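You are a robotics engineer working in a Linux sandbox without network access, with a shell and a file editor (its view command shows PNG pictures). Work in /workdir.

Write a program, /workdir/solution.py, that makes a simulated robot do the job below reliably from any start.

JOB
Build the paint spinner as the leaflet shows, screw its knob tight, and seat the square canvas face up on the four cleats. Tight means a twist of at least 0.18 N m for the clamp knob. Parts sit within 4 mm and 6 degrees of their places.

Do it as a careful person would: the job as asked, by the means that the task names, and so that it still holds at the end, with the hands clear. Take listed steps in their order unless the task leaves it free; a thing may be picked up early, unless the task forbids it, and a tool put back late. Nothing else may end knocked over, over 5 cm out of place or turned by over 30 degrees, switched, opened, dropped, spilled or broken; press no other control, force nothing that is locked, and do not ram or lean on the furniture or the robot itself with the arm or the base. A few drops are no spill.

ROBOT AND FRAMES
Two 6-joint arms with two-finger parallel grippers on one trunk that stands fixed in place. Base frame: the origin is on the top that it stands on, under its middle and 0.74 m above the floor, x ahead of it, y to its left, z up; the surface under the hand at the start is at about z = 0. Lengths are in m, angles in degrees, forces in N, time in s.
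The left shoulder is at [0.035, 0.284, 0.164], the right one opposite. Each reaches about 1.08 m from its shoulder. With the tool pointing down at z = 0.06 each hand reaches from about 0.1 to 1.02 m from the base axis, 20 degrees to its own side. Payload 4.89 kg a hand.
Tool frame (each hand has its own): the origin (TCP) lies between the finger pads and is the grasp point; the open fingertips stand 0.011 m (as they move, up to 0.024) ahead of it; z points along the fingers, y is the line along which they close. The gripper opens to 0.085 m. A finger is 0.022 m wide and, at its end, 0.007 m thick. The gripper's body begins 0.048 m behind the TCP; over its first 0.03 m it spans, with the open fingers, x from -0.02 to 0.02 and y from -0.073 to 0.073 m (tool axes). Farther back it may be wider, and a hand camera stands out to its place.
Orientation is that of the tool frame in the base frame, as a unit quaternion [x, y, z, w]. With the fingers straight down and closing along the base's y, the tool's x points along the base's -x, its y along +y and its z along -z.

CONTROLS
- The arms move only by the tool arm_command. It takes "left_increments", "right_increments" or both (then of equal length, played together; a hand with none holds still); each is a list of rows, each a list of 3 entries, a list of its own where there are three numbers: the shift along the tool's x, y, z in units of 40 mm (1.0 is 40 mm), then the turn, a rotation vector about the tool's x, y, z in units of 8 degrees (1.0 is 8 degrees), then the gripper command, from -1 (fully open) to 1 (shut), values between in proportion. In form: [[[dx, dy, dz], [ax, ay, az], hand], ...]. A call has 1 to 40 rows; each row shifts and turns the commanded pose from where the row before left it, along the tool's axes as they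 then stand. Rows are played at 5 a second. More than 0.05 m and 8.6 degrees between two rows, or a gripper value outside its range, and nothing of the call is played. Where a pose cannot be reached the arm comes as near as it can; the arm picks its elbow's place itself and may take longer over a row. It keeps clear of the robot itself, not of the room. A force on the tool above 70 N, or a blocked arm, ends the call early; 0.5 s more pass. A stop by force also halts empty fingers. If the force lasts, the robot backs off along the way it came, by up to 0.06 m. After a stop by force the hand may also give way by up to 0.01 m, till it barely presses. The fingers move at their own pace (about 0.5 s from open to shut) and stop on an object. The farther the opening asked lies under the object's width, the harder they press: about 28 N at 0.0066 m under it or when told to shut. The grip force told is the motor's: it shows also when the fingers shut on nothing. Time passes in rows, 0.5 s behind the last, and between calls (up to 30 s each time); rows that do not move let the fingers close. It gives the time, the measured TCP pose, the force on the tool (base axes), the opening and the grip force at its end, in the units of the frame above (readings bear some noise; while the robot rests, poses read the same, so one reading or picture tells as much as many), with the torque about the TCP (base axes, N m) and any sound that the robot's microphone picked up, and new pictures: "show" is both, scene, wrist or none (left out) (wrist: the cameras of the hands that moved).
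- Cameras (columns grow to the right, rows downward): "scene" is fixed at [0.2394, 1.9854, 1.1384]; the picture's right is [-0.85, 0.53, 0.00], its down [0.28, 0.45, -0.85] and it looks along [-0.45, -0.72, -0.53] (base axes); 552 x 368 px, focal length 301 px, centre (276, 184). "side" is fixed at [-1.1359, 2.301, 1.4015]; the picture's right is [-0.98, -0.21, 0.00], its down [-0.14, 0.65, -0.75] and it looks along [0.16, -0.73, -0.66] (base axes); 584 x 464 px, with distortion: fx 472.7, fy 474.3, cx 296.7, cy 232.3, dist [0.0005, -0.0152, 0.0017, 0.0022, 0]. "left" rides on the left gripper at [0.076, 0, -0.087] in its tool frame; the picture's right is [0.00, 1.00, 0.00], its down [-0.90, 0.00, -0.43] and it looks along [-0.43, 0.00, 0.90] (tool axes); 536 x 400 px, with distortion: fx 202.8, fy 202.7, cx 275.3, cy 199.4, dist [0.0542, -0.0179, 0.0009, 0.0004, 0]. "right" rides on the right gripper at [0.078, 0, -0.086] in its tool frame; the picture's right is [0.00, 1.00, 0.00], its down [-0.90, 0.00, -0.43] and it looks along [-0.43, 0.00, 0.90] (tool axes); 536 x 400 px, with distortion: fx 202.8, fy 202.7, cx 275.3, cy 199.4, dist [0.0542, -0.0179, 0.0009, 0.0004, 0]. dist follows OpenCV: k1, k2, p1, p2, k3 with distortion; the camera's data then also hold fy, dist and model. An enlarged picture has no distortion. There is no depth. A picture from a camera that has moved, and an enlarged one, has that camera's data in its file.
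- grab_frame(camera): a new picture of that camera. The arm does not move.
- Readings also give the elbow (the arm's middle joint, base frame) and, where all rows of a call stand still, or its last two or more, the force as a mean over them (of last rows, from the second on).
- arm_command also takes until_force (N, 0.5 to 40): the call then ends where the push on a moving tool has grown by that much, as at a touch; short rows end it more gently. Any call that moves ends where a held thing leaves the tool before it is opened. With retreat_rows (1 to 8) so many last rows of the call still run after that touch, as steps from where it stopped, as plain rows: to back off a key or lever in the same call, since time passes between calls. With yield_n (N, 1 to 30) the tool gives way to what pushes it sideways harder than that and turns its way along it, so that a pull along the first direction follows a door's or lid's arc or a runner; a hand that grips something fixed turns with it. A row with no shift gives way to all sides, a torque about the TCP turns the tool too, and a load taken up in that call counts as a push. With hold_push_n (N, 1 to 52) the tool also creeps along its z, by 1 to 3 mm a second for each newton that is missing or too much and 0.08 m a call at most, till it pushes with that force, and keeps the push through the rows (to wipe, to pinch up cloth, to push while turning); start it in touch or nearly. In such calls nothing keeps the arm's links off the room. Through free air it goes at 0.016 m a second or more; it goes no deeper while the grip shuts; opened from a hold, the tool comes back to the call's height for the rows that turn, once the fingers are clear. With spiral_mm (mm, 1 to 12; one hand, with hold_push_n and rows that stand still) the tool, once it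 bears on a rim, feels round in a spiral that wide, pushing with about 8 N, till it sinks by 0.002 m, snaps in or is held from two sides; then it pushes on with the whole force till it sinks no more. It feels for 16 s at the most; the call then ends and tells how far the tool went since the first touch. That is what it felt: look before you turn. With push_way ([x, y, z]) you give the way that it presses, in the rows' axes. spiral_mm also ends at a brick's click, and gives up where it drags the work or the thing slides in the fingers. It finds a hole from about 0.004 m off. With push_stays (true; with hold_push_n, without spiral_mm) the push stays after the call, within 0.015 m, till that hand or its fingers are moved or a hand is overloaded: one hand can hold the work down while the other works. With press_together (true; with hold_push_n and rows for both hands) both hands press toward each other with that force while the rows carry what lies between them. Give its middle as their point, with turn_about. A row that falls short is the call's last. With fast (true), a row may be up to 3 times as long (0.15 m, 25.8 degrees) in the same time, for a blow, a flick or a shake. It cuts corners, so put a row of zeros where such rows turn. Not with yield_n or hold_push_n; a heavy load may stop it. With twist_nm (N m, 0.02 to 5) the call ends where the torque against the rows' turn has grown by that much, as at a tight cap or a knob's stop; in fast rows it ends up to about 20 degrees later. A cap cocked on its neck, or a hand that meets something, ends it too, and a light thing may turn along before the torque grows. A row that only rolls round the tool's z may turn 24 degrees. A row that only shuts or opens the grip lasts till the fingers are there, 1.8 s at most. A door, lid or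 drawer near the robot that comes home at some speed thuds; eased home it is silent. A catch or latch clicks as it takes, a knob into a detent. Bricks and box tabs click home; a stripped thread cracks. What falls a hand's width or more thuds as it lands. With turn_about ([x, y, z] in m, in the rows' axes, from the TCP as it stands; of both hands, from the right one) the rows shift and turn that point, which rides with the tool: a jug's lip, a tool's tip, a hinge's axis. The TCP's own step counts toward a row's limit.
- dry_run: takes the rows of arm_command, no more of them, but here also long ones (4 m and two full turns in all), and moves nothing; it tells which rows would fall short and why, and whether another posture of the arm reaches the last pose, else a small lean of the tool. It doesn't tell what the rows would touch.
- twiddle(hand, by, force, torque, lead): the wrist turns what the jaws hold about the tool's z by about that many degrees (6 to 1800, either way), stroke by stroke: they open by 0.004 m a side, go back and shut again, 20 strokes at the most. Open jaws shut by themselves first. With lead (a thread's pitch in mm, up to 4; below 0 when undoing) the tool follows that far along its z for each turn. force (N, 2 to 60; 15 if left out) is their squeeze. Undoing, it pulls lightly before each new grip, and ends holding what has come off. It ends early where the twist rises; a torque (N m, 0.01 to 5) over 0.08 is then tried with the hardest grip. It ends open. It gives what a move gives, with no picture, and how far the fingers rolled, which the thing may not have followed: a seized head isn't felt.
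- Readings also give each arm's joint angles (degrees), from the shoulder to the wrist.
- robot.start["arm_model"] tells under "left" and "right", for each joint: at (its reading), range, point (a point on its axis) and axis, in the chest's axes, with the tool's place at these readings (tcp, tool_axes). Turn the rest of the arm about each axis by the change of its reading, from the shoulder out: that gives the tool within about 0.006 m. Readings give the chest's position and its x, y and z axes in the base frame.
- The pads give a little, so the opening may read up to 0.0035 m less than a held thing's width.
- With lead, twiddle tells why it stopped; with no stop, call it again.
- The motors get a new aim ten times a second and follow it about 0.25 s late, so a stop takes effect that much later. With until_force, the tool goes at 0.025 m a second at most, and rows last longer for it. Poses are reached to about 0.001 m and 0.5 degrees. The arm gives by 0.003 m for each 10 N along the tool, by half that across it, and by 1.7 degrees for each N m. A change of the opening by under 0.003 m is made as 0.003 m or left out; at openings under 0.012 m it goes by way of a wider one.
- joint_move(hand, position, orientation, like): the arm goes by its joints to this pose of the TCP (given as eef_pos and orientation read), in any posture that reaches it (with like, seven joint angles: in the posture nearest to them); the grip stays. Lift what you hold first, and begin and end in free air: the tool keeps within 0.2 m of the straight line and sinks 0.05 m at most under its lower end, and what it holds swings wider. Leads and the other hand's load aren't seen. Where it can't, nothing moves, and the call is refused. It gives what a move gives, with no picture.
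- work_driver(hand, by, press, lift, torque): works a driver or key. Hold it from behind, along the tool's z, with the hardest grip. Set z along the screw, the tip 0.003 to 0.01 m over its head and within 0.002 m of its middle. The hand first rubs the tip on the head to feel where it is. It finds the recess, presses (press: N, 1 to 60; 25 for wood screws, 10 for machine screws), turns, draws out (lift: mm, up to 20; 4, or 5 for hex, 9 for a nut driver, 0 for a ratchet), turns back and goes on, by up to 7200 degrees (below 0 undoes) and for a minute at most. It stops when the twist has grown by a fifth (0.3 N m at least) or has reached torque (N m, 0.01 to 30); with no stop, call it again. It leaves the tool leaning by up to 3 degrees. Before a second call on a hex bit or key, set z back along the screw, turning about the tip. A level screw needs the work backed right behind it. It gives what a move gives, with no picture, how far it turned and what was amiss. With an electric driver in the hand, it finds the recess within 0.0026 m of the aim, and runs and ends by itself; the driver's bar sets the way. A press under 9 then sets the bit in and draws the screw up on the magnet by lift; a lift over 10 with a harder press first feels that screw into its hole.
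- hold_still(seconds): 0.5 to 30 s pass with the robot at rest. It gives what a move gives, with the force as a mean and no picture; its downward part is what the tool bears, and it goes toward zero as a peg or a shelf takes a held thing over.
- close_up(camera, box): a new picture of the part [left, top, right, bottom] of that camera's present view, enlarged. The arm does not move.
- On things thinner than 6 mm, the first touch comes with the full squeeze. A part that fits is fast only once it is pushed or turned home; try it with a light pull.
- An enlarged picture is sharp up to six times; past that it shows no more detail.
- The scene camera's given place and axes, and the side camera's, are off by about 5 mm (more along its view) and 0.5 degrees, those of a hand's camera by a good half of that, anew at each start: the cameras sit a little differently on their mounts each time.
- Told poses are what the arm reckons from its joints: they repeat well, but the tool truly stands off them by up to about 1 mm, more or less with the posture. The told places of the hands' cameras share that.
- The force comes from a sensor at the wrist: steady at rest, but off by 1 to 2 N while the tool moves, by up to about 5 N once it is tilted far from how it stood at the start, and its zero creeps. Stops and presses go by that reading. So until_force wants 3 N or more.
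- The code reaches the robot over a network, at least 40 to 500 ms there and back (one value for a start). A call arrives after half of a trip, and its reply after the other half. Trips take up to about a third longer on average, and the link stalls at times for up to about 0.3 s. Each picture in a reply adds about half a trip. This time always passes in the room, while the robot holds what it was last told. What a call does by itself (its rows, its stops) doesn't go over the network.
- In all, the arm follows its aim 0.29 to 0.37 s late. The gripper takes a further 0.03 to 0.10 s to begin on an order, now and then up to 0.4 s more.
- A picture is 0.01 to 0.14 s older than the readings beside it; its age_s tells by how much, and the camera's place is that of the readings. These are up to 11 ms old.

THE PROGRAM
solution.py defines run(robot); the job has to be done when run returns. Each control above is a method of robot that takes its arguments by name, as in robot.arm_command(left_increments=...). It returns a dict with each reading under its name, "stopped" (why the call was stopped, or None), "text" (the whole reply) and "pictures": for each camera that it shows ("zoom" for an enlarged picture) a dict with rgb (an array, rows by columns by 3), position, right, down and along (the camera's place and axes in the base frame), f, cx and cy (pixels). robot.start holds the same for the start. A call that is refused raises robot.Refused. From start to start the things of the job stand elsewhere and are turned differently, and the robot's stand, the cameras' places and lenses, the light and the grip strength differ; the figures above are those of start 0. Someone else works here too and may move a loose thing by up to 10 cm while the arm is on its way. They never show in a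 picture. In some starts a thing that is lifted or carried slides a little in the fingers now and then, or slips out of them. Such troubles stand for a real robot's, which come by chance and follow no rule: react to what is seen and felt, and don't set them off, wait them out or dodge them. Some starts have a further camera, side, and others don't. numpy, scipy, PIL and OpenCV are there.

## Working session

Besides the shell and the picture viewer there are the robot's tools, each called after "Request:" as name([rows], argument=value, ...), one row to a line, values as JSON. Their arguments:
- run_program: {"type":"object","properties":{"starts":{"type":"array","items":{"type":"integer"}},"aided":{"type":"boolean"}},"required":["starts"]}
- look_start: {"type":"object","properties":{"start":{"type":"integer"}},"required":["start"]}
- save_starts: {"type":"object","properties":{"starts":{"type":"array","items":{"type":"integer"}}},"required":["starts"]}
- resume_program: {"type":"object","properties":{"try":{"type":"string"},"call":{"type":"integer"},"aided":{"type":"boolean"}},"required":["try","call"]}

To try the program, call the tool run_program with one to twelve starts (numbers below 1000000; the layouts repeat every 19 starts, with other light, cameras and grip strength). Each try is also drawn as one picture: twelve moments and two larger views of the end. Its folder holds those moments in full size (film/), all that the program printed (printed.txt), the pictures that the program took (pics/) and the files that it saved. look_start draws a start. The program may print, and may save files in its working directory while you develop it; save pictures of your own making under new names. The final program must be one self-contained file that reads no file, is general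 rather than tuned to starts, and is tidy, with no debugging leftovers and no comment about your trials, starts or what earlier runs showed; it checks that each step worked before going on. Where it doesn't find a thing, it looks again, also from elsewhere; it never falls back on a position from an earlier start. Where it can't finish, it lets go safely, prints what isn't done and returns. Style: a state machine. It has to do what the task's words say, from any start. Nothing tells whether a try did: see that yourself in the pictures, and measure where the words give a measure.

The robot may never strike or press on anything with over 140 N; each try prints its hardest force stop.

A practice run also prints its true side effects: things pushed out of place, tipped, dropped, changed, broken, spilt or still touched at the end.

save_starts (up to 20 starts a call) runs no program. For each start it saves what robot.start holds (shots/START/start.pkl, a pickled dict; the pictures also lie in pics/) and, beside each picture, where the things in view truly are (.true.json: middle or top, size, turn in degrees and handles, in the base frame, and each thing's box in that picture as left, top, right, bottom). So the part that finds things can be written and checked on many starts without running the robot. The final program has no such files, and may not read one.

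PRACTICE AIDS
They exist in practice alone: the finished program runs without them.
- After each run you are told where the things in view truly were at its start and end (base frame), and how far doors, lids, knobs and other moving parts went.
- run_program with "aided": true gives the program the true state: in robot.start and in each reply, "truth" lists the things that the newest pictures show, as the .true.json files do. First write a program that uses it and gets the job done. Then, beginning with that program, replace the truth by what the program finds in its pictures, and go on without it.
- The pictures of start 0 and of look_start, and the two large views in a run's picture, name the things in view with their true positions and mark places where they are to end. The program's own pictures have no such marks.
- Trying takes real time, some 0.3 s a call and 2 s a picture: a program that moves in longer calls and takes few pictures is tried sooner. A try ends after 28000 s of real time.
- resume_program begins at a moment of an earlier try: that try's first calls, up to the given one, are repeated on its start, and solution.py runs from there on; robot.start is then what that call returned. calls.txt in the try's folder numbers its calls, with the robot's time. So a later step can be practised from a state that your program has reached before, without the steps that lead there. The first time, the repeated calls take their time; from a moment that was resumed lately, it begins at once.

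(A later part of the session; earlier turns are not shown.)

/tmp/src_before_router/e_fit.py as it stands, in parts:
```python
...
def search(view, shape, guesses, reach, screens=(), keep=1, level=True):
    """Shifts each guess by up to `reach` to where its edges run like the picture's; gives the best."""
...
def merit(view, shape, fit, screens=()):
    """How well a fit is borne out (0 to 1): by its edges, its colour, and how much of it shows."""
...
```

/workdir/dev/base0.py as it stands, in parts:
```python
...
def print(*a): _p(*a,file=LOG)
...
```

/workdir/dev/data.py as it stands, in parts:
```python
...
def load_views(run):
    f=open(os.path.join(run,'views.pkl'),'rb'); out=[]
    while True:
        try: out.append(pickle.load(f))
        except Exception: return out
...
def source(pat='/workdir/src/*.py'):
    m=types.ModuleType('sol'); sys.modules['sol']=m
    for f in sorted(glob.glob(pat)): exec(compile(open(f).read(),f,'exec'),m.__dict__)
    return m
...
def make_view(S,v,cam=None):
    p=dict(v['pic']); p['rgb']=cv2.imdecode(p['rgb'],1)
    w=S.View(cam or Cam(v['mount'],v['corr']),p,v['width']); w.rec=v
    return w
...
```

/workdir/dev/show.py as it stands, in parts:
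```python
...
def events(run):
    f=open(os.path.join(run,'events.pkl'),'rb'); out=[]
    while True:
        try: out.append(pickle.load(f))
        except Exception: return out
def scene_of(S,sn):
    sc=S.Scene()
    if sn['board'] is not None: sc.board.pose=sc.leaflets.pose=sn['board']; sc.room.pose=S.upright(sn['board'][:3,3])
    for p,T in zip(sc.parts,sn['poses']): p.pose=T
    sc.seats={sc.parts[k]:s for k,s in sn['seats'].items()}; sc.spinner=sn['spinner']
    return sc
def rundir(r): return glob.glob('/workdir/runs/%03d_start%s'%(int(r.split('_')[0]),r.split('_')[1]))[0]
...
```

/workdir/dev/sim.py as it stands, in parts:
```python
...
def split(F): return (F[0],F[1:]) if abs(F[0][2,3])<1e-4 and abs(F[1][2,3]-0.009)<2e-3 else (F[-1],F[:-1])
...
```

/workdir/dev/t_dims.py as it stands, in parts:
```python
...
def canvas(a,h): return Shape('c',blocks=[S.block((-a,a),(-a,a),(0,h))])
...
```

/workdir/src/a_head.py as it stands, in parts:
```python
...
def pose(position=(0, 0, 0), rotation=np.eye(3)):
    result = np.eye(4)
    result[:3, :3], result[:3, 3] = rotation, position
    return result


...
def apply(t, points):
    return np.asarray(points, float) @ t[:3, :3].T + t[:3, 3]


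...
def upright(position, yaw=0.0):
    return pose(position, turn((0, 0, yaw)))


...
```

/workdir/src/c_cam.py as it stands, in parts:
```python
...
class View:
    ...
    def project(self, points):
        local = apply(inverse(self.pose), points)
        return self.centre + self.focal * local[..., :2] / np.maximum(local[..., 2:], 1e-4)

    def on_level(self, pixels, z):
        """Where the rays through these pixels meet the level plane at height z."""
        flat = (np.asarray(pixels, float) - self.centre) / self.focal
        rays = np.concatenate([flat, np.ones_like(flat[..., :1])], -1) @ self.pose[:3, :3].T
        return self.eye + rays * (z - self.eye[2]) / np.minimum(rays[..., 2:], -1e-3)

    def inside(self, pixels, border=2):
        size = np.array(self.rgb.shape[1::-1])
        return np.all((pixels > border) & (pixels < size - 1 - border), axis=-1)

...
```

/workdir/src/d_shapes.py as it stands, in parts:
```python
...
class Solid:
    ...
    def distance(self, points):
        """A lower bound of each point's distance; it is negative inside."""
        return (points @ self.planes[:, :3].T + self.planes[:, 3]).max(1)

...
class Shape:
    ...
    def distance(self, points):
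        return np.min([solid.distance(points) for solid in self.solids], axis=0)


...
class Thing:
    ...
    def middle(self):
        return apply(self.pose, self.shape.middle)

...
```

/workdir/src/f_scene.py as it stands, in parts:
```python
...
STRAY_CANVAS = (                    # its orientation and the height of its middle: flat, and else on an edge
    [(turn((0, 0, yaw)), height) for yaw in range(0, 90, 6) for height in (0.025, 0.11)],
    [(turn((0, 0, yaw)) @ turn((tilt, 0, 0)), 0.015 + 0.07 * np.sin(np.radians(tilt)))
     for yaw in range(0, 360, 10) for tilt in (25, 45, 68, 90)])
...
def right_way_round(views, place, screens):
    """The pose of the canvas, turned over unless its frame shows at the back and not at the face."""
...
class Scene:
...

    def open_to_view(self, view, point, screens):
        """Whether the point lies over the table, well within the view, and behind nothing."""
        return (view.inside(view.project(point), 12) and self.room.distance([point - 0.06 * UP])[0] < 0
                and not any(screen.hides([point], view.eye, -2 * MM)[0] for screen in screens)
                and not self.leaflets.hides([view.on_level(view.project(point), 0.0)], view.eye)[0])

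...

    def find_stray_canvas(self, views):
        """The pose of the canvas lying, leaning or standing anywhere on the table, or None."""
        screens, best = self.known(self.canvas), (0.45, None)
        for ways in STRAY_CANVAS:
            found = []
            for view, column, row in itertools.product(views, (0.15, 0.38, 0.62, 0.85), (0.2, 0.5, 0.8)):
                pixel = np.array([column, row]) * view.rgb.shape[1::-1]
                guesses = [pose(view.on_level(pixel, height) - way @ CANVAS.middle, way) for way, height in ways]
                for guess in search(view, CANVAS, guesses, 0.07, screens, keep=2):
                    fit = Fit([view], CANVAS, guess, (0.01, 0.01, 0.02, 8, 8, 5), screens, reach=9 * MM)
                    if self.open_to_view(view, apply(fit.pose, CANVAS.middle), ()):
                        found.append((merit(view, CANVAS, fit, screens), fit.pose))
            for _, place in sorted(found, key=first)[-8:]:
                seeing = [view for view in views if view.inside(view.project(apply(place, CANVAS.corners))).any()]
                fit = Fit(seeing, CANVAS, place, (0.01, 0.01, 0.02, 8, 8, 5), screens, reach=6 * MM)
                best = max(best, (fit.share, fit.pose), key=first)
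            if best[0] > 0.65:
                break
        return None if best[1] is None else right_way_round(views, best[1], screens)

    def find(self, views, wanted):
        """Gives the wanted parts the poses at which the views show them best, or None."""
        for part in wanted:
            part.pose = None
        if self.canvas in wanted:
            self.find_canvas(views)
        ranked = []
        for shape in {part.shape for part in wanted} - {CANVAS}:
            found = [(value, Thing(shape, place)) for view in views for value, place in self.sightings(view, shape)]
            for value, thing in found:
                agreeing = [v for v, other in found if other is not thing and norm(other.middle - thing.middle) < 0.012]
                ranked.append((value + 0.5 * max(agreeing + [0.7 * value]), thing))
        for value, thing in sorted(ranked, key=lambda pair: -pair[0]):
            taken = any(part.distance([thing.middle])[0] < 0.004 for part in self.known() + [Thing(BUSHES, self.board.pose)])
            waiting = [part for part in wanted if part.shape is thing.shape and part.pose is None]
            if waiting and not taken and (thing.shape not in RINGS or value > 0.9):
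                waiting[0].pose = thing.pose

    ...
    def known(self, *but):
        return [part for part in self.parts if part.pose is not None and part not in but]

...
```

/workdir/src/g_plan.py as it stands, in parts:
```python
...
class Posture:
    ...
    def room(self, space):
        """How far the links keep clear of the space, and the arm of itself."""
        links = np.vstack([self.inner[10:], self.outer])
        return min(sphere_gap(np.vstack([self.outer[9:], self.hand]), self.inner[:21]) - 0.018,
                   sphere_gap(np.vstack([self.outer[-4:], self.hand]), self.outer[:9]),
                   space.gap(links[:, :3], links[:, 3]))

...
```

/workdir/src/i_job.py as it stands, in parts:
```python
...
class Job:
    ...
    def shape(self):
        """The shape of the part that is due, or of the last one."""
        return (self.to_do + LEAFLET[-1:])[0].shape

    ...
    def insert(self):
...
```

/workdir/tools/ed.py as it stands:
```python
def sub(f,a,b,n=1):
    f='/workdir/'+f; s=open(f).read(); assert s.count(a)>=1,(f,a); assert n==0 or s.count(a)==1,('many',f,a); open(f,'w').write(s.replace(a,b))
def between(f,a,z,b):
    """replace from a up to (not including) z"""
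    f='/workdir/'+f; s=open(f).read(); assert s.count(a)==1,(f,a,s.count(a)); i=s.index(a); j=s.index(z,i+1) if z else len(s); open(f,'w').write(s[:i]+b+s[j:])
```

```bash
cd /workdir && cat src/c_cam.py; sed -n 1,247p src/d_shapes.py
```

```text
# ----------------------------------------------------------------------------------------- cameras

ANY_HUE = (-60, 300)
COLOURS = {                         # ranges of hue, saturation and value
    "red": ((-20, 18), (0.47, 1), (0.1, 1)), "teal": ((135, 196), (0.2, 1), (0.08, 1)),
    "blue": ((198, 228), (0.16, 0.7), (0.1, 0.65)), "yellow": ((39, 62), (0.6, 1), (0.3, 1)),
    "wood": ((24, 43), (0.29, 0.6), (0.2, 1)), "brass": ((33, 65), (0.27, 1), (0.12, 1)),
    "white": (ANY_HUE, (0, 0.28), (0.4, 1)), "grey": (ANY_HUE, (0, 0.3), (0.2, 1)),
    "black": (ANY_HUE, (0, 0.36), (0, 0.58))}


def contrast(rgb, blur):
    """How brightness and colour change across and down a picture, in units of its own grain."""
    tones = cv2.GaussianBlur(np.log(np.float32(rgb) + 12), (0, 0), blur)
    tones = cv2.transform(tones, blur * np.array([[0.3, 0.4, 0.3], [1, -1, 0], [0.4, 0.4, -0.8]]))
    across, down = (cv2.Scharr(tones, -1, dx, 1 - dx) / 12.8 for dx in (1, 0))
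    grain = float(1.5 * np.sqrt(np.percentile((across[::3, ::3] ** 2 + down[::3, ::3] ** 2).sum(2), 35)) + 0.02)
    return across / grain, down / grain


def edge_directions(across, down):
    """Cosine and sine of twice each edge's direction; they fade where there is no edge."""
    doubled = np.dstack([(across ** 2 - down ** 2).sum(2), 2 * (across * down).sum(2)])
    return doubled / ((across ** 2 + down ** 2).sum(2, keepdims=True) + 12)


def told_pose(picture):
    axes = np.column_stack([picture["right"], picture["down"], picture["along"]])
    return pose(picture["position"], Rotation.from_matrix(axes).as_matrix())


class View:
    """An enlarged, undistorted picture of a hand camera, with the hand's state when it was taken."""

    def __init__(self, camera, picture, opening, load=()):
        self.camera = camera
        self.rgb = np.ascontiguousarray(picture["rgb"], np.uint8)
        self.focal, self.centre = picture["f"], np.array([picture["cx"], picture["cy"]]) - 0.5
        self.told = told_pose(picture)
        self.tool = self.told @ inverse(camera.mount)
        self.fingers = fingers_at(self.tool, opening - 1.5 * MM)
        self.load = list(load)
        self._slopes = {}

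    @property
    def pose(self):
        return self.told @ self.camera.correction

    @property
    def eye(self):
        return self.pose[:3, 3]

    def project(self, points):
        local = apply(inverse(self.pose), points)
        return self.centre + self.focal * local[..., :2] / np.maximum(local[..., 2:], 1e-4)

    def on_level(self, pixels, z):
        """Where the rays through these pixels meet the level plane at height z."""
        flat = (np.asarray(pixels, float) - self.centre) / self.focal
        rays = np.concatenate([flat, np.ones_like(flat[..., :1])], -1) @ self.pose[:3, :3].T
        return self.eye + rays * (z - self.eye[2]) / np.minimum(rays[..., 2:], -1e-3)

    def inside(self, pixels, border=2):
        size = np.array(self.rgb.shape[1::-1])
        return np.all((pixels > border) & (pixels < size - 1 - border), axis=-1)

    def pixel_size(self, point):
        return max(apply(inverse(self.pose), point)[2], 0.03) / self.focal

    def slopes(self, blur):
        level = int(np.clip(round(2 * np.log2(blur)), 0, 5))
        if level not in self._slopes:
            self._slopes[level] = contrast(self.rgb, 2 ** (level / 2))
        return self._slopes[level]

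    def hsv(self):
        hsv = cv2.cvtColor(cv2.GaussianBlur(np.float32(self.rgb) / 255, (0, 0), 0.9), cv2.COLOR_RGB2HSV)
        hsv[..., 0] = (hsv[..., 0] + 60) % 360 - 60
        return hsv

    def rings(self):
        return ring_hints(self)

    def mask(self, colour):
        low, high = np.float32(COLOURS[colour]).T
        return cv2.inRange(self.hsv, low, high) // 255


class Camera:
    """A hand camera; `correction` is how it truly sits on its mount."""

    def __init__(self, arm, picture):
        self.arm = arm
        self.mount = inverse(arm.tool) @ told_pose(picture)
        self.correction = np.eye(4)
        self.size = np.array(picture["rgb"].shape[1::-1])
        self.focal, self.centre = picture["f"], np.array([picture["cx"], picture["cy"]])
        self.radial = np.asarray(picture.get("dist", (0, 0)))[:2]

    def _enlarge(self, middle, share):
        half = self.size * np.clip(share, 1 / 6, 0.98) / 2
        middle = np.clip(middle, half, self.size - half)
        box = [int(round(v)) for v in (*(middle - half), *(middle + half))]
        arm = self.arm
        picture = arm.rig.call("close_up", camera=arm.name, box=box)["pictures"]["zoom"]
        return View(self, picture, arm.width, [Thing(arm.load.shape, arm.load.pose)] if arm.load else ())

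    def look_at(self, points, margin=0.008):
        """A view that just takes in these points and a margin around them."""
        local = apply(inverse(self.arm.tool @ self.mount @ self.correction), np.atleast_2d(points))
        depth = np.maximum(local[:, 2:], 0.03)
        flat = local[:, :2] / depth
        r2 = np.minimum((flat ** 2).sum(1, keepdims=True), 2.5)
        pixels = self.centre + self.focal * flat * (1 + self.radial[0] * r2 + self.radial[1] * r2 ** 2)
        pad = self.focal * margin / depth
        low, high = np.clip((pixels - pad).min(0), 0, self.size), np.clip((pixels + pad).max(0), 0, self.size)
        return self._enlarge((low + high) / 2, ((high - low) / self.size).max())

    def look_wide(self):
        """A view of the widest stretch that the fingers leave free."""
        return self._enlarge(np.array([self.centre[0], 0]), 0.58)



# ------------------------------------------------------------------------------------------ shapes

class Solid:
    """A convex body, given by its corners."""

    def __init__(self, corners):
        hull = ConvexHull(corners)
        self.corners, self.triangles = hull.points[hull.vertices], hull.points[hull.simplices]
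        self.planes = hull.equations[np.unique(hull.equations.round(4), axis=0, return_index=True)[1]]
        self.middle = (self.corners.min(0) + self.corners.max(0)) / 2
        self.radius = np.linalg.norm(self.corners - self.middle, axis=1).max()

    def distance(self, points):
        """A lower bound of each point's distance; it is negative inside."""
        return (points @ self.planes[:, :3].T + self.planes[:, 3]).max(1)

    def hides(self, points, eye, grown):
        """Which points the body, grown all round by so much, hides from the eye."""
        here = points @ self.planes[:, :3].T + self.planes[:, 3] - grown
        slope = self.planes[:, :3] @ eye + self.planes[:, 3] - grown - here
        crossing = -here / np.where(np.abs(slope) < 1e-12, 1e-12, slope)
        enters = np.where(slope <= -1e-12, crossing, 0).max(1, initial=0)
        return enters < np.where(slope > -1e-12, crossing, 1).min(1, initial=1)

    def edges(self):
        touches = np.abs(self.corners @ self.planes[:, :3].T + self.planes[:, 3]) < 1e-6
        return [(self.corners[a], self.corners[b]) for a, b in itertools.combinations(range(len(touches)), 2)
                if (touches[a] & touches[b]).sum() >= 2]

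    def skin(self, spacing):
        """Points all over the surface."""
        points = [self.corners]
        for a, b, c in self.triangles:
            n = int(np.ceil(max(norm(b - a), norm(c - a), norm(c - b)) / spacing * 1.3))
            i, j = np.nonzero(np.add.outer(np.arange(n + 1), np.arange(n + 1)) <= n)
            points.append(a + np.outer(i / n, b - a) + np.outer(j / n, c - a))
        points = np.vstack(points)
        return points[np.unique(np.round(points / (0.7 * spacing)), axis=0, return_index=True)[1]]


def block(xs, ys, zs):
    """A box between the given bounds, in millimetres like the solids below."""
    return Solid(np.array(list(itertools.product(xs, ys, zs))) * MM)


def prism(outline, ends, axis=2):
    return Solid(np.array([np.insert(np.array(corner, float), axis, end) for corner in outline for end in ends]) * MM)


def lathe(profile, at=(0, 0), sides=24):
    """A turned body; the profile lists (radius, height)."""
    rim = np.array([heading(a) for a in np.arange(sides) * 360 / sides])
    return Solid(np.vstack([rim * r + (*at, z) for r, z in profile]) * MM)


class Shape:
    """A rigid thing as convex solids, with the edges that show in pictures.

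    `turned` are profiles about its z axis, `blocks` solids with sharp edges, `bulk` solids whose
    edges do not show; `rings` (x, radius, z) and `lines` are further edges, all in millimetres.
    Of a `rounded` shape only the silhouette shows.
    """

    def __init__(self, name, colour=None, turned=(), blocks=(), bulk=(), rings=(), lines=(), symmetry=0,
                 rounded=False):
        self.name, self.colour, self.symmetry, self.rounded = name, colour, symmetry, rounded
        self.solids = [lathe(profile) for profile in turned] + list(blocks) + list(bulk)
        self.corners = np.vstack([solid.corners for solid in self.solids])
        self.middle = (self.corners.min(0) + self.corners.max(0)) / 2
        self.height = self.corners[:, 2].max()
        self.radius = np.linalg.norm(self.corners - self.middle, axis=1).max()
        spacing = np.clip(self.radius / 14, 1.5 * MM, 4 * MM)
        points, tangents, flanks = [np.empty((0, 3))], [np.empty((0, 3))], [np.empty((0, 3))]
        for x, r, z in np.array(list(rings) + [(0, *p) for profile in turned for p in profile]).reshape(-1, 3) * MM:
            count = max(16, int(2 * np.pi * r / spacing))
            rim = np.array([heading(a) for a in np.arange(count) * 360 / count])
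            points.append(rim * r + (x, 0, z))
            tangents.append(np.cross(UP, rim))
        for a, b in [edge for solid in blocks for edge in solid.edges()] + list(np.array(lines) * MM):
            points.append(self._spread(a, b, spacing))
            tangents.append(np.tile(unit(b - a), (len(points[-1]), 1)))
        for profile in turned:
            for a, b in zip(np.array(profile[:-1]) * MM, np.array(profile[1:]) * MM):
                along = self._spread(a, b, spacing)
                flanks.append(np.c_[along, np.full(len(along), (b[0] - a[0]) / (b[1] - a[1]))])
        self.points, self.tangents, self.flanks = np.vstack(points), np.vstack(tangents), np.vstack(flanks)

    @staticmethod
    def _spread(a, b, spacing):
        count = int(round(norm(b - a) / spacing))
        return a + np.outer((np.arange(count) + 0.5) / max(count, 1), b - a)

    def skin(self):
        return np.vstack([solid.skin(0.012 if self.radius > 0.06 else 0.008) for solid in self.solids])

    def outline(self, eye):
        """The points of its edges that show from this eye, and the edges' directions, in its frame."""
        r, z, slope = self.flanks.T
        cosine = (r + slope * (eye[2] - z)) / max(norm(eye[:2]), 1e-6)
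        r, z, slope, cosine = (np.tile(v[np.abs(cosine) < 0.95], 2) for v in (r, z, slope, cosine))
        angle = np.arctan2(eye[1], eye[0]) + np.arccos(cosine) * np.repeat((-1, 1), len(r) // 2)
        rim = np.c_[np.cos(angle), np.sin(angle), 0 * angle]
        points = np.vstack([self.points, rim * r[:, None] + np.outer(z, UP)])
        tangents = np.vstack([self.tangents, unit(rim * slope[:, None] + UP)])
        shows = ~self.hides(points + 4 * MM * self.rounded * unit(points - eye), eye, -0.06 * MM)
        return points[shows], tangents[shows]

    def hides(self, points, eye, grown):
        hidden, rays = np.zeros(len(points), bool), unit(points - eye)
        for solid in self.solids:
            to = solid.middle - eye
            near = ~hidden & (to @ to - (rays @ to) ** 2 < (solid.radius + 2 * abs(grown)) ** 2)
            if near.any():
                hidden[near] = solid.hides(points[near], eye, grown)
        return hidden

    def distance(self, points):
        return np.min([solid.distance(points) for solid in self.solids], axis=0)


ARM_HOLES = (48, 69, 90, 111)       # mm from the middle of an arm; the cleats go into the second
HOLE_RINGS = ((5.6, 12), (4.25, 10.7), (4.25, 0))
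THREAD_PITCH = 1.25                 # mm


def arm_shape(name, colour, notch_up):
    low, high = (0, 6) if notch_up else (6, 12)
    face = 12 if notch_up else 0
    sides = [((-122, 12 - face), (122, 12 - face)), ((-11.5, 6), (11.5, 6))]
    sides += [((s * x, z), (s * x2, z2)) for s in (-1, 1)
              for x, z, x2, z2 in ((11.5, face, 122, face), (122, 0, 122, 12), (11.5, 6, 11.5, face))]
    lines = [((x, y, z), (x2, y, z2)) for y in (-11, 11) for (x, z), (x2, z2) in sides]
    lines += [((s * x, -11, z), (s * x, 11, z)) for s in (-1, 1) for x, z in ((122, 0), (122, 12), (11.5, face))]
    return Shape(name, colour, symmetry=180, lines=lines,
                 bulk=[block((-122, -11.5), (-11, 11), (0, 12)), block((11.5, 122), (-11, 11), (0, 12)),
                       block((-12, 12), (-11, 11), (low, high))],
                 rings=[(s * x, r, z) for s in (-1, 1) for x in ARM_HOLES for r, z in HOLE_RINGS]
                 + [(0, 4.4, high), (0, 5.7, low)])


FOOT = Shape("foot", "blue", turned=[[(67.5, 0), (67.5, 7), (30, 19)], [(17, 19), (17, 24)],
                                     [(6, 24), (6, 54.5), (4.5, 56)]])
SPINDLE_TIP = Shape("spindle", turned=[[(6, 54.5), (4.5, 56)]])
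BEARING = Shape("bearing", "grey", turned=[[(15.9, 0), (15.9, 10)]],
                rings=[(0, 7.2, 0), (0, 15.9, 3.4), (0, 15.9, 6.6), (0, 7.2, 10)])
LUG = np.array([(x, y, z) for near, z in ((11.5, 32), (11.5, 39.7), (13.3, 42.5))
                for x, y in ((near, near), (near, 26.1), (26.1, near))]) * MM
HUB = Shape("hub", "teal", symmetry=90, rings=[(0, 7.5, 0)],
            turned=[[(14.8, 0), (14.8, 25.5)], [(29, 25.5), (29, 32)], [(4, 32), (4, 58.5), (3.1, 59.5)]],
            blocks=[Solid(LUG * (a, b, 1)) for a in (-1, 1) for b in (-1, 1)])
LOWER_ARM = arm_shape("lower arm", "white", notch_up=True)
UPPER_ARM = arm_shape("upper arm", "yellow", notch_up=False)
HOLE = Shape("hole", bulk=[block((-6, 6), (-6, 6), (10, 10.6))], rings=[(0, r, z) for r, z in HOLE_RINGS[:2]])
WASHER = Shape("washer", "brass", turned=[[(15, 0), (15.5, 0.5), (15.5, 3.5), (15, 4)]],
               rings=[(0, 5.5, 0), (0, 5.5, 4)])
KNOB = Shape("knob", "black", turned=[[(9, 0), (9, 4.6)], [(17.6, 4.6), (17.3, 16)]], rings=[(0, 5.2, 0), (0, 4.3, 16)])
CLEAT = Shape("cleat", "red", turned=[[(2.6, 0), (3.95, 1.4), (3.95, 10.9)], [(9.35, 10.9), (9.35, 34.4)],
                                      [(13.6, 34.4), (13.4, 37.6)], [(5, 37.6), (5, 45.1), (2, 48)]])
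CANVAS = Shape("canvas", "white", symmetry=90, rounded=True, blocks=[block((-75.3, 75.3), (-75.3, 75.3), (0, 17))],
               lines=4 * [((x, y, 0), (x, y, 17)) for x in (-75.3, 75.3) for y in (-75.3, 75.3)])   # to weigh more
FRAME = Shape("inner rim of the frame", blocks=[block((-58.5, 58.5), (-58.5, 58.5), (0, 0.2))])

BOARD_SIZE = np.array([330, 820, 9]) * MM
WASHER_STAND = np.array([-110, -180, 17]) * MM
RACK = pose(np.array([93.5, -250, 85]) * MM, turn((0, 0, -90)) @ turn((90, 0, 0)))       # how the board's rack holds the canvas
BUSHES = Shape("bushes", bulk=[lathe([(12.5, 9), (12.5, 21)], (-30, y), 8) for y in (-170, -225, -280, -335)])
BOARD = Shape("board", blocks=[block((-165, 165), (-410, 410), (0, 9))], bulk=BUSHES.solids
              + [lathe([(6, 9), (6, 34)], (-100, 290), 8), lathe([(11, 9), (11, 17), (3, 28)], (-110, -180), 8)]
              + [block((x, x + 8), (-300, -200), (9, 34)) for x in (67.5, 94.5)])
LEAFLETS = Shape("leaflets", bulk=[prism([(168, 0), (168, 8), (345, 270), (385, 270), (385, 0)], (-275, 760), axis=1)])
ROOM = Shape("room", bulk=[block((-450, 400), (-800, 900), (-500, 0)), block((375, 900), (-1500, 1500), (0, 1500)),
                           block((-1200, 900), (-1300, -745), (0, 1500))])
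MAST = Shape("camera mast", bulk=[lathe([(48, 0), (48, 45), (35, 95)], sides=12), block((-75, 88), (-32, 32), (90, 135)),
                                  prism([(-22, 100), (28, 100), (-90, 950), (-150, 950)], (-24, 24), axis=1)])


@functools.cache
def finger_shape(opening):
    """The fingers and the palm in the tool frame, opened to so many whole millimetres."""
    half, tip = opening / 2, fingertip_reach(opening * MM) / MM
    knuckle = np.interp(opening, (0, 45, 85), (62, 68, 69)), np.interp(opening, (0, 45, 85), (-69, -80, -93))
    pad = [(half, tip), (half + 7.5, tip), (half + 7.5, tip - 38), (half, tip - 38)]
    joint = [(half + y, tip - z) for y, z in ((2, 20), (9, 20), (31, 46), (31, 56), (2, 52))]
    link = [(half + 2, tip - 39), (half + 13, tip - 39), (half + 14, tip - 48), (19, -82), (6, -76)]
    lever = [(half + 19, tip - 50), (half + 31, tip - 50), knuckle, (30, -92), (30, -76)]
    fingers = [prism([(side * y, z) for y, z in outline], (-x, x), axis=0)
               for side in (-1, 1) for outline, x in ((pad, 11), (joint, 13.5), (link, 19.5), (lever, 14))]
    return Shape("fingers", bulk=fingers + [block((-35, 35), (-39, 39), (-105, -68))])


WRIST = Shape("wrist and camera", bulk=[
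    lathe([(40, -160), (40, -95)], sides=12), block((-57, -36), (-18, 18), (-124, -75)),
    prism([(62, -92), (88, -78), (102, -104), (38, -134), (38, -116)], (-15, 15), axis=1)])


class Thing:
    """A shape at a pose; the pose is None while it is not known."""

    def __init__(self, shape, place=None):
        self.shape, self.name, self.pose = shape, shape.name, place

    @property
    def middle(self):
        return apply(self.pose, self.shape.middle)

    @property
    def corners(self):
        return apply(self.pose, self.shape.corners)

    def hides(self, points, eye, grown=0.7 * MM):
        back = inverse(self.pose)
        return self.shape.hides(apply(back, points), apply(back, eye), grown)

    def distance(self, points):
        return self.shape.distance(apply(inverse(self.pose), points))


class Group:
    """Things that keep their places to each other, to be fitted as one shape."""

    def __init__(self, things):
        self.things, self.middle = things, things[0].middle

    def outline(self, eye):
        pieces = []
        for thing in self.things:
            points, tangents = thing.shape.outline(apply(inverse(thing.pose), eye))
            piece = np.c_[apply(thing.pose, points), tangents @ thing.pose[:3, :3].T]
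            for other in self.things:
                if other is not thing:
                    piece = piece[~other.hides(piece[:, :3], eye, -0.06 * MM)]
            pieces.append(piece)
        return np.hsplit(np.vstack(pieces), 2)


def most_like(shape, place, model):
    """Of the poses in which a shape looks just as at `place`, the one turned most like `model`."""
    relative = place[:3, :3].T @ model[:3, :3]
    spin = np.degrees(np.arctan2(relative[1, 0] - relative[0, 1], relative[0, 0] + relative[1, 1]))
    return place @ upright((0, 0, 0), spin - wrap(spin, shape.symmetry) if shape.symmetry else spin)


def fingers_at(tool, opening):
    return Thing(finger_shape(int(np.clip(round(opening / MM), 0, 85))), tool)
```

```bash
cd /workdir && export OMP_NUM_THREADS=1 OPENBLAS_NUM_THREADS=1 && wc -l dev/sim.py && (timeout 550 python3 dev/sim.py 0-3 2>&1 | tail -20)
```

```text
125 dev/sim.py
0 ok t677 cpu16 ['detour cleat'] 
clean 3 of 4 time,cpu [652.6667  14.    ]
```

```bash
cd /workdir && export OMP_NUM_THREADS=1 OPENBLAS_NUM_THREADS=1 && cat > dev/t_stray2.py <<'E'
import sys,time; sys.path.insert(0,'/workdir/dev')
from show import *
S=source(); ims=[]
for a in sys.argv[1:]:
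    run,k=a.split(':'); R=load_views(rundir(run)); e=[e for e in events(rundir(run)) if e['kind']=='sweep' and e['v0']>=int(k)][0]
    V=[make_view(S,R[i]) for i in range(e['v0'],e['v1'])]; sc=scene_of(S,e['before']); sc.canvas.pose=None
    T=[t for v in V for t in v.rec['truth'] if t['name']=='square canvas'][0]
    print(a,T)
    screens=sc.known(sc.canvas); print([(p.name,p.middle.round(3).tolist()) for p in screens if p.name=='cleat'])
    P=S.upright(np.array(T['centre'])-(0,0,.0085),T['yaw'])
    for v in V:
        f=S.Fit([v],S.CANVAS,P,(0.01,0.01,0.02,8,8,5),screens,reach=9*S.MM)
        print(' px',v.project(np.array(T['centre'])).round(),v.rgb.shape,'share %.2f merit %.2f'%(f.share,S.merit(v,S.CANVAS,f,screens)),'open',sc.open_to_view(v,S.apply(f.pose,S.CANVAS.middle),()),((S.apply(f.pose,S.CANVAS.middle)-T['centre'])*1e3).round())
E
python3 dev/t_stray2.py 42_19:100 42_29:90
```

```text
42_19:100 {'name': 'square canvas', 'centre': [0.418, -0.044, 0.127], 'size': [0.152, 0.152, 0.017], 'yaw': 13.0, 'tilt': 6, 'foot_top_z': [0.109, 0.144]}
[('cleat', [0.443, 0.008, 0.1]), ('cleat', [0.362, -0.103, 0.1]), ('cleat', [0.347, -0.007, 0.1]), ('cleat', [0.458, -0.088, 0.1])]
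 px [-166.  260.] (396, 536, 3) share 0.00 merit 0.00 open False [0. 0. 0.]
 px [-150.  478.] (396, 536, 3) share 0.00 merit 0.00 open False [0. 0. 0.]
 px [131. 532.] (396, 536, 3) share 0.00 merit 0.00 open False [0. 0. 0.]
 px [126. 283.] (396, 536, 3) share 0.90 merit 0.90 open False [-0. -0. -0.]
 px [599. 258.] (396, 536, 3) share 0.88 merit 0.52 open False [1. 0. 1.]
 px [587. 481.] (396, 536, 3) share 0.00 merit 0.00 open False [0. 0. 0.]
 px [307. 535.] (396, 536, 3) share 0.00 merit 0.00 open False [0. 0. 0.]
 px [306. 282.] (396, 536, 3) share 0.97 merit 0.97 open False [ 0.  1. -0.]
42_29:90 {'name': 'square canvas', 'centre': [0.412, -0.066, 0.111], 'size': [0.152, 0.152, 0.017], 'yaw': 70.0, 'tilt': 13, 'foot_top_z': [0.08, 0.142]}
[('cleat', [0.463, 0.035, 0.1]), ('cleat', [0.366, -0.064, 0.1]), ('cleat', [0.365, 0.033, 0.1]), ('cleat', [0.464, -0.063, 0.1])]
 px [-180.  253.] (396, 536, 3) share 0.00 merit 0.00 open False [0. 0. 0.]
 px [-163.  472.] (396, 536, 3) share 0.00 merit 0.00 open False [0. 0. 0.]
 px [113. 520.] (396, 536, 3) share 0.00 merit 0.00 open False [0. 0. 0.]
 px [105. 277.] (396, 536, 3) share 0.98 merit 0.98 open False [-1.  0.  0.]
 px [561. 255.] (396, 536, 3) share 0.96 merit 0.66 open False [ 0.  1. -1.]
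 px [548. 468.] (396, 536, 3) share 0.80 merit 0.23 open False [-0. -1. -2.]
 px [283. 521.] (396, 536, 3) share 0.00 merit 0.00 open False [0. 0. 0.]
 px [284. 278.] (396, 536, 3) share 0.92 merit 0.92 open False [-0.  0.  0.]
```

```bash
cd /workdir && export OMP_NUM_THREADS=1 OPENBLAS_NUM_THREADS=1 && PYTHONPATH=tools python3 - <<'E'
from ed import *
f='src/f_scene.py'
between(f,"    def find_stray_canvas(self, views):","    def find(self, views, wanted):",'''    def find_stray_canvas(self, views):
        """The pose of the canvas lying, leaning or standing anywhere on the table, or None."""
        screens, leeway, best = self.known(self.canvas), (0.01, 0.01, 0.02, 8, 8, 5), (0.5, None)
        for ways in STRAY_CANVAS:
            found = []
            for view, column, row in itertools.product(views, (0.15, 0.38, 0.62, 0.85), (0.2, 0.5, 0.8)):
                pixel = np.array([column, row]) * view.rgb.shape[1::-1]
                guesses = [pose(view.on_level(pixel, height) - way @ CANVAS.middle, way) for way, height in ways]
                for guess in search(view, CANVAS, guesses, 0.07, screens, keep=2):
                    fit = Fit([view], CANVAS, guess, leeway, screens, reach=9 * MM)
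                    found.append((merit(view, CANVAS, fit, screens), fit.pose))
            for value, place in sorted(found, key=first)[-8:]:
                seeing = [view for view in views if view.inside(view.project(apply(place, CANVAS.corners))).any()]
                if seeing and self.is_over_table(apply(place, CANVAS.middle)):
                    fit = Fit(seeing, CANVAS, place, leeway, screens, reach=6 * MM)
                    best = max(best, (min(fit.share, value), fit.pose), key=first)
            if best[0] > 0.65:
                break
        return None if best[1] is None else right_way_round(views, best[1], screens)

''')
sub(f,'''    def open_to_view(self, view, point, screens):
        """Whether the point lies over the table, well within the view, and behind nothing."""
        return (view.inside(view.project(point), 12) and self.room.distance([point - 0.06 * UP])[0] < 0
''','''    def is_over_table(self, point):
        return self.room.distance([(*point[:2], -0.04)])[0] < 0

    def open_to_view(self, view, point, screens):
        """Whether the point lies over the table, well within the view, and behind nothing."""
        return (view.inside(view.project(point), 12) and self.is_over_table(point)
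''')
E
sed -n 1,30p tools/ed.py; grep -n "def find(self" src/f_scene.py; python3 dev/t_stray.py 54_32:90 54_32:108 42_27:90 42_19:100 42_19:130 42_29:90
```

```text
def sub(f,a,b,n=1):
    f='/workdir/'+f; s=open(f).read(); assert s.count(a)>=1,(f,a); assert n==0 or s.count(a)==1,('many',f,a); open(f,'w').write(s.replace(a,b))
def between(f,a,z,b):
    """replace from a up to (not including) z"""
    f='/workdir/'+f; s=open(f).read(); assert s.count(a)==1,(f,a,s.count(a)); i=s.index(a); j=s.index(z,i+1) if z else len(s); open(f,'w').write(s[:i]+b+s[j:])
220:    def find(self, views, wanted):
54_32:90 8 9.4s [0.306, -0.179, 0.03] 179 -96.0 -> (array([-0.2,  0.2,  1.4]), 178.0, -96, 0.87, 0.67)
54_32:108 10 10.9s [0.306, -0.179, 0.03] 179 -96.0 -> (array([ 0. , -0.2,  1.2]), 178.3, -96, 0.75, 0.69)
42_27:90 8 9.4s [0.288, -0.078, 0.028] 173 -96.0 -> (array([-0.7,  0.1,  2.4]), 174.1, 174, 0.85, 0.76)
42_19:100 8 9.2s [0.418, -0.044, 0.127] 6 13.0 -> (array([0.1, 0.4, 0.4]), 5.8, 13, 0.87, 0.0)
42_19:130 8 8.5s [0.477, -0.031, 0.106] 22 22.0 -> (array([-0.1,  0.5,  1.4]), 22.7, 22, 0.86, 0.0)
42_29:90 8 10.0s [0.412, -0.066, 0.111] 13 70.0 -> (array([-0.5,  0.3,  0.3]), 13.3, 70, 0.91, 0.0)
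```

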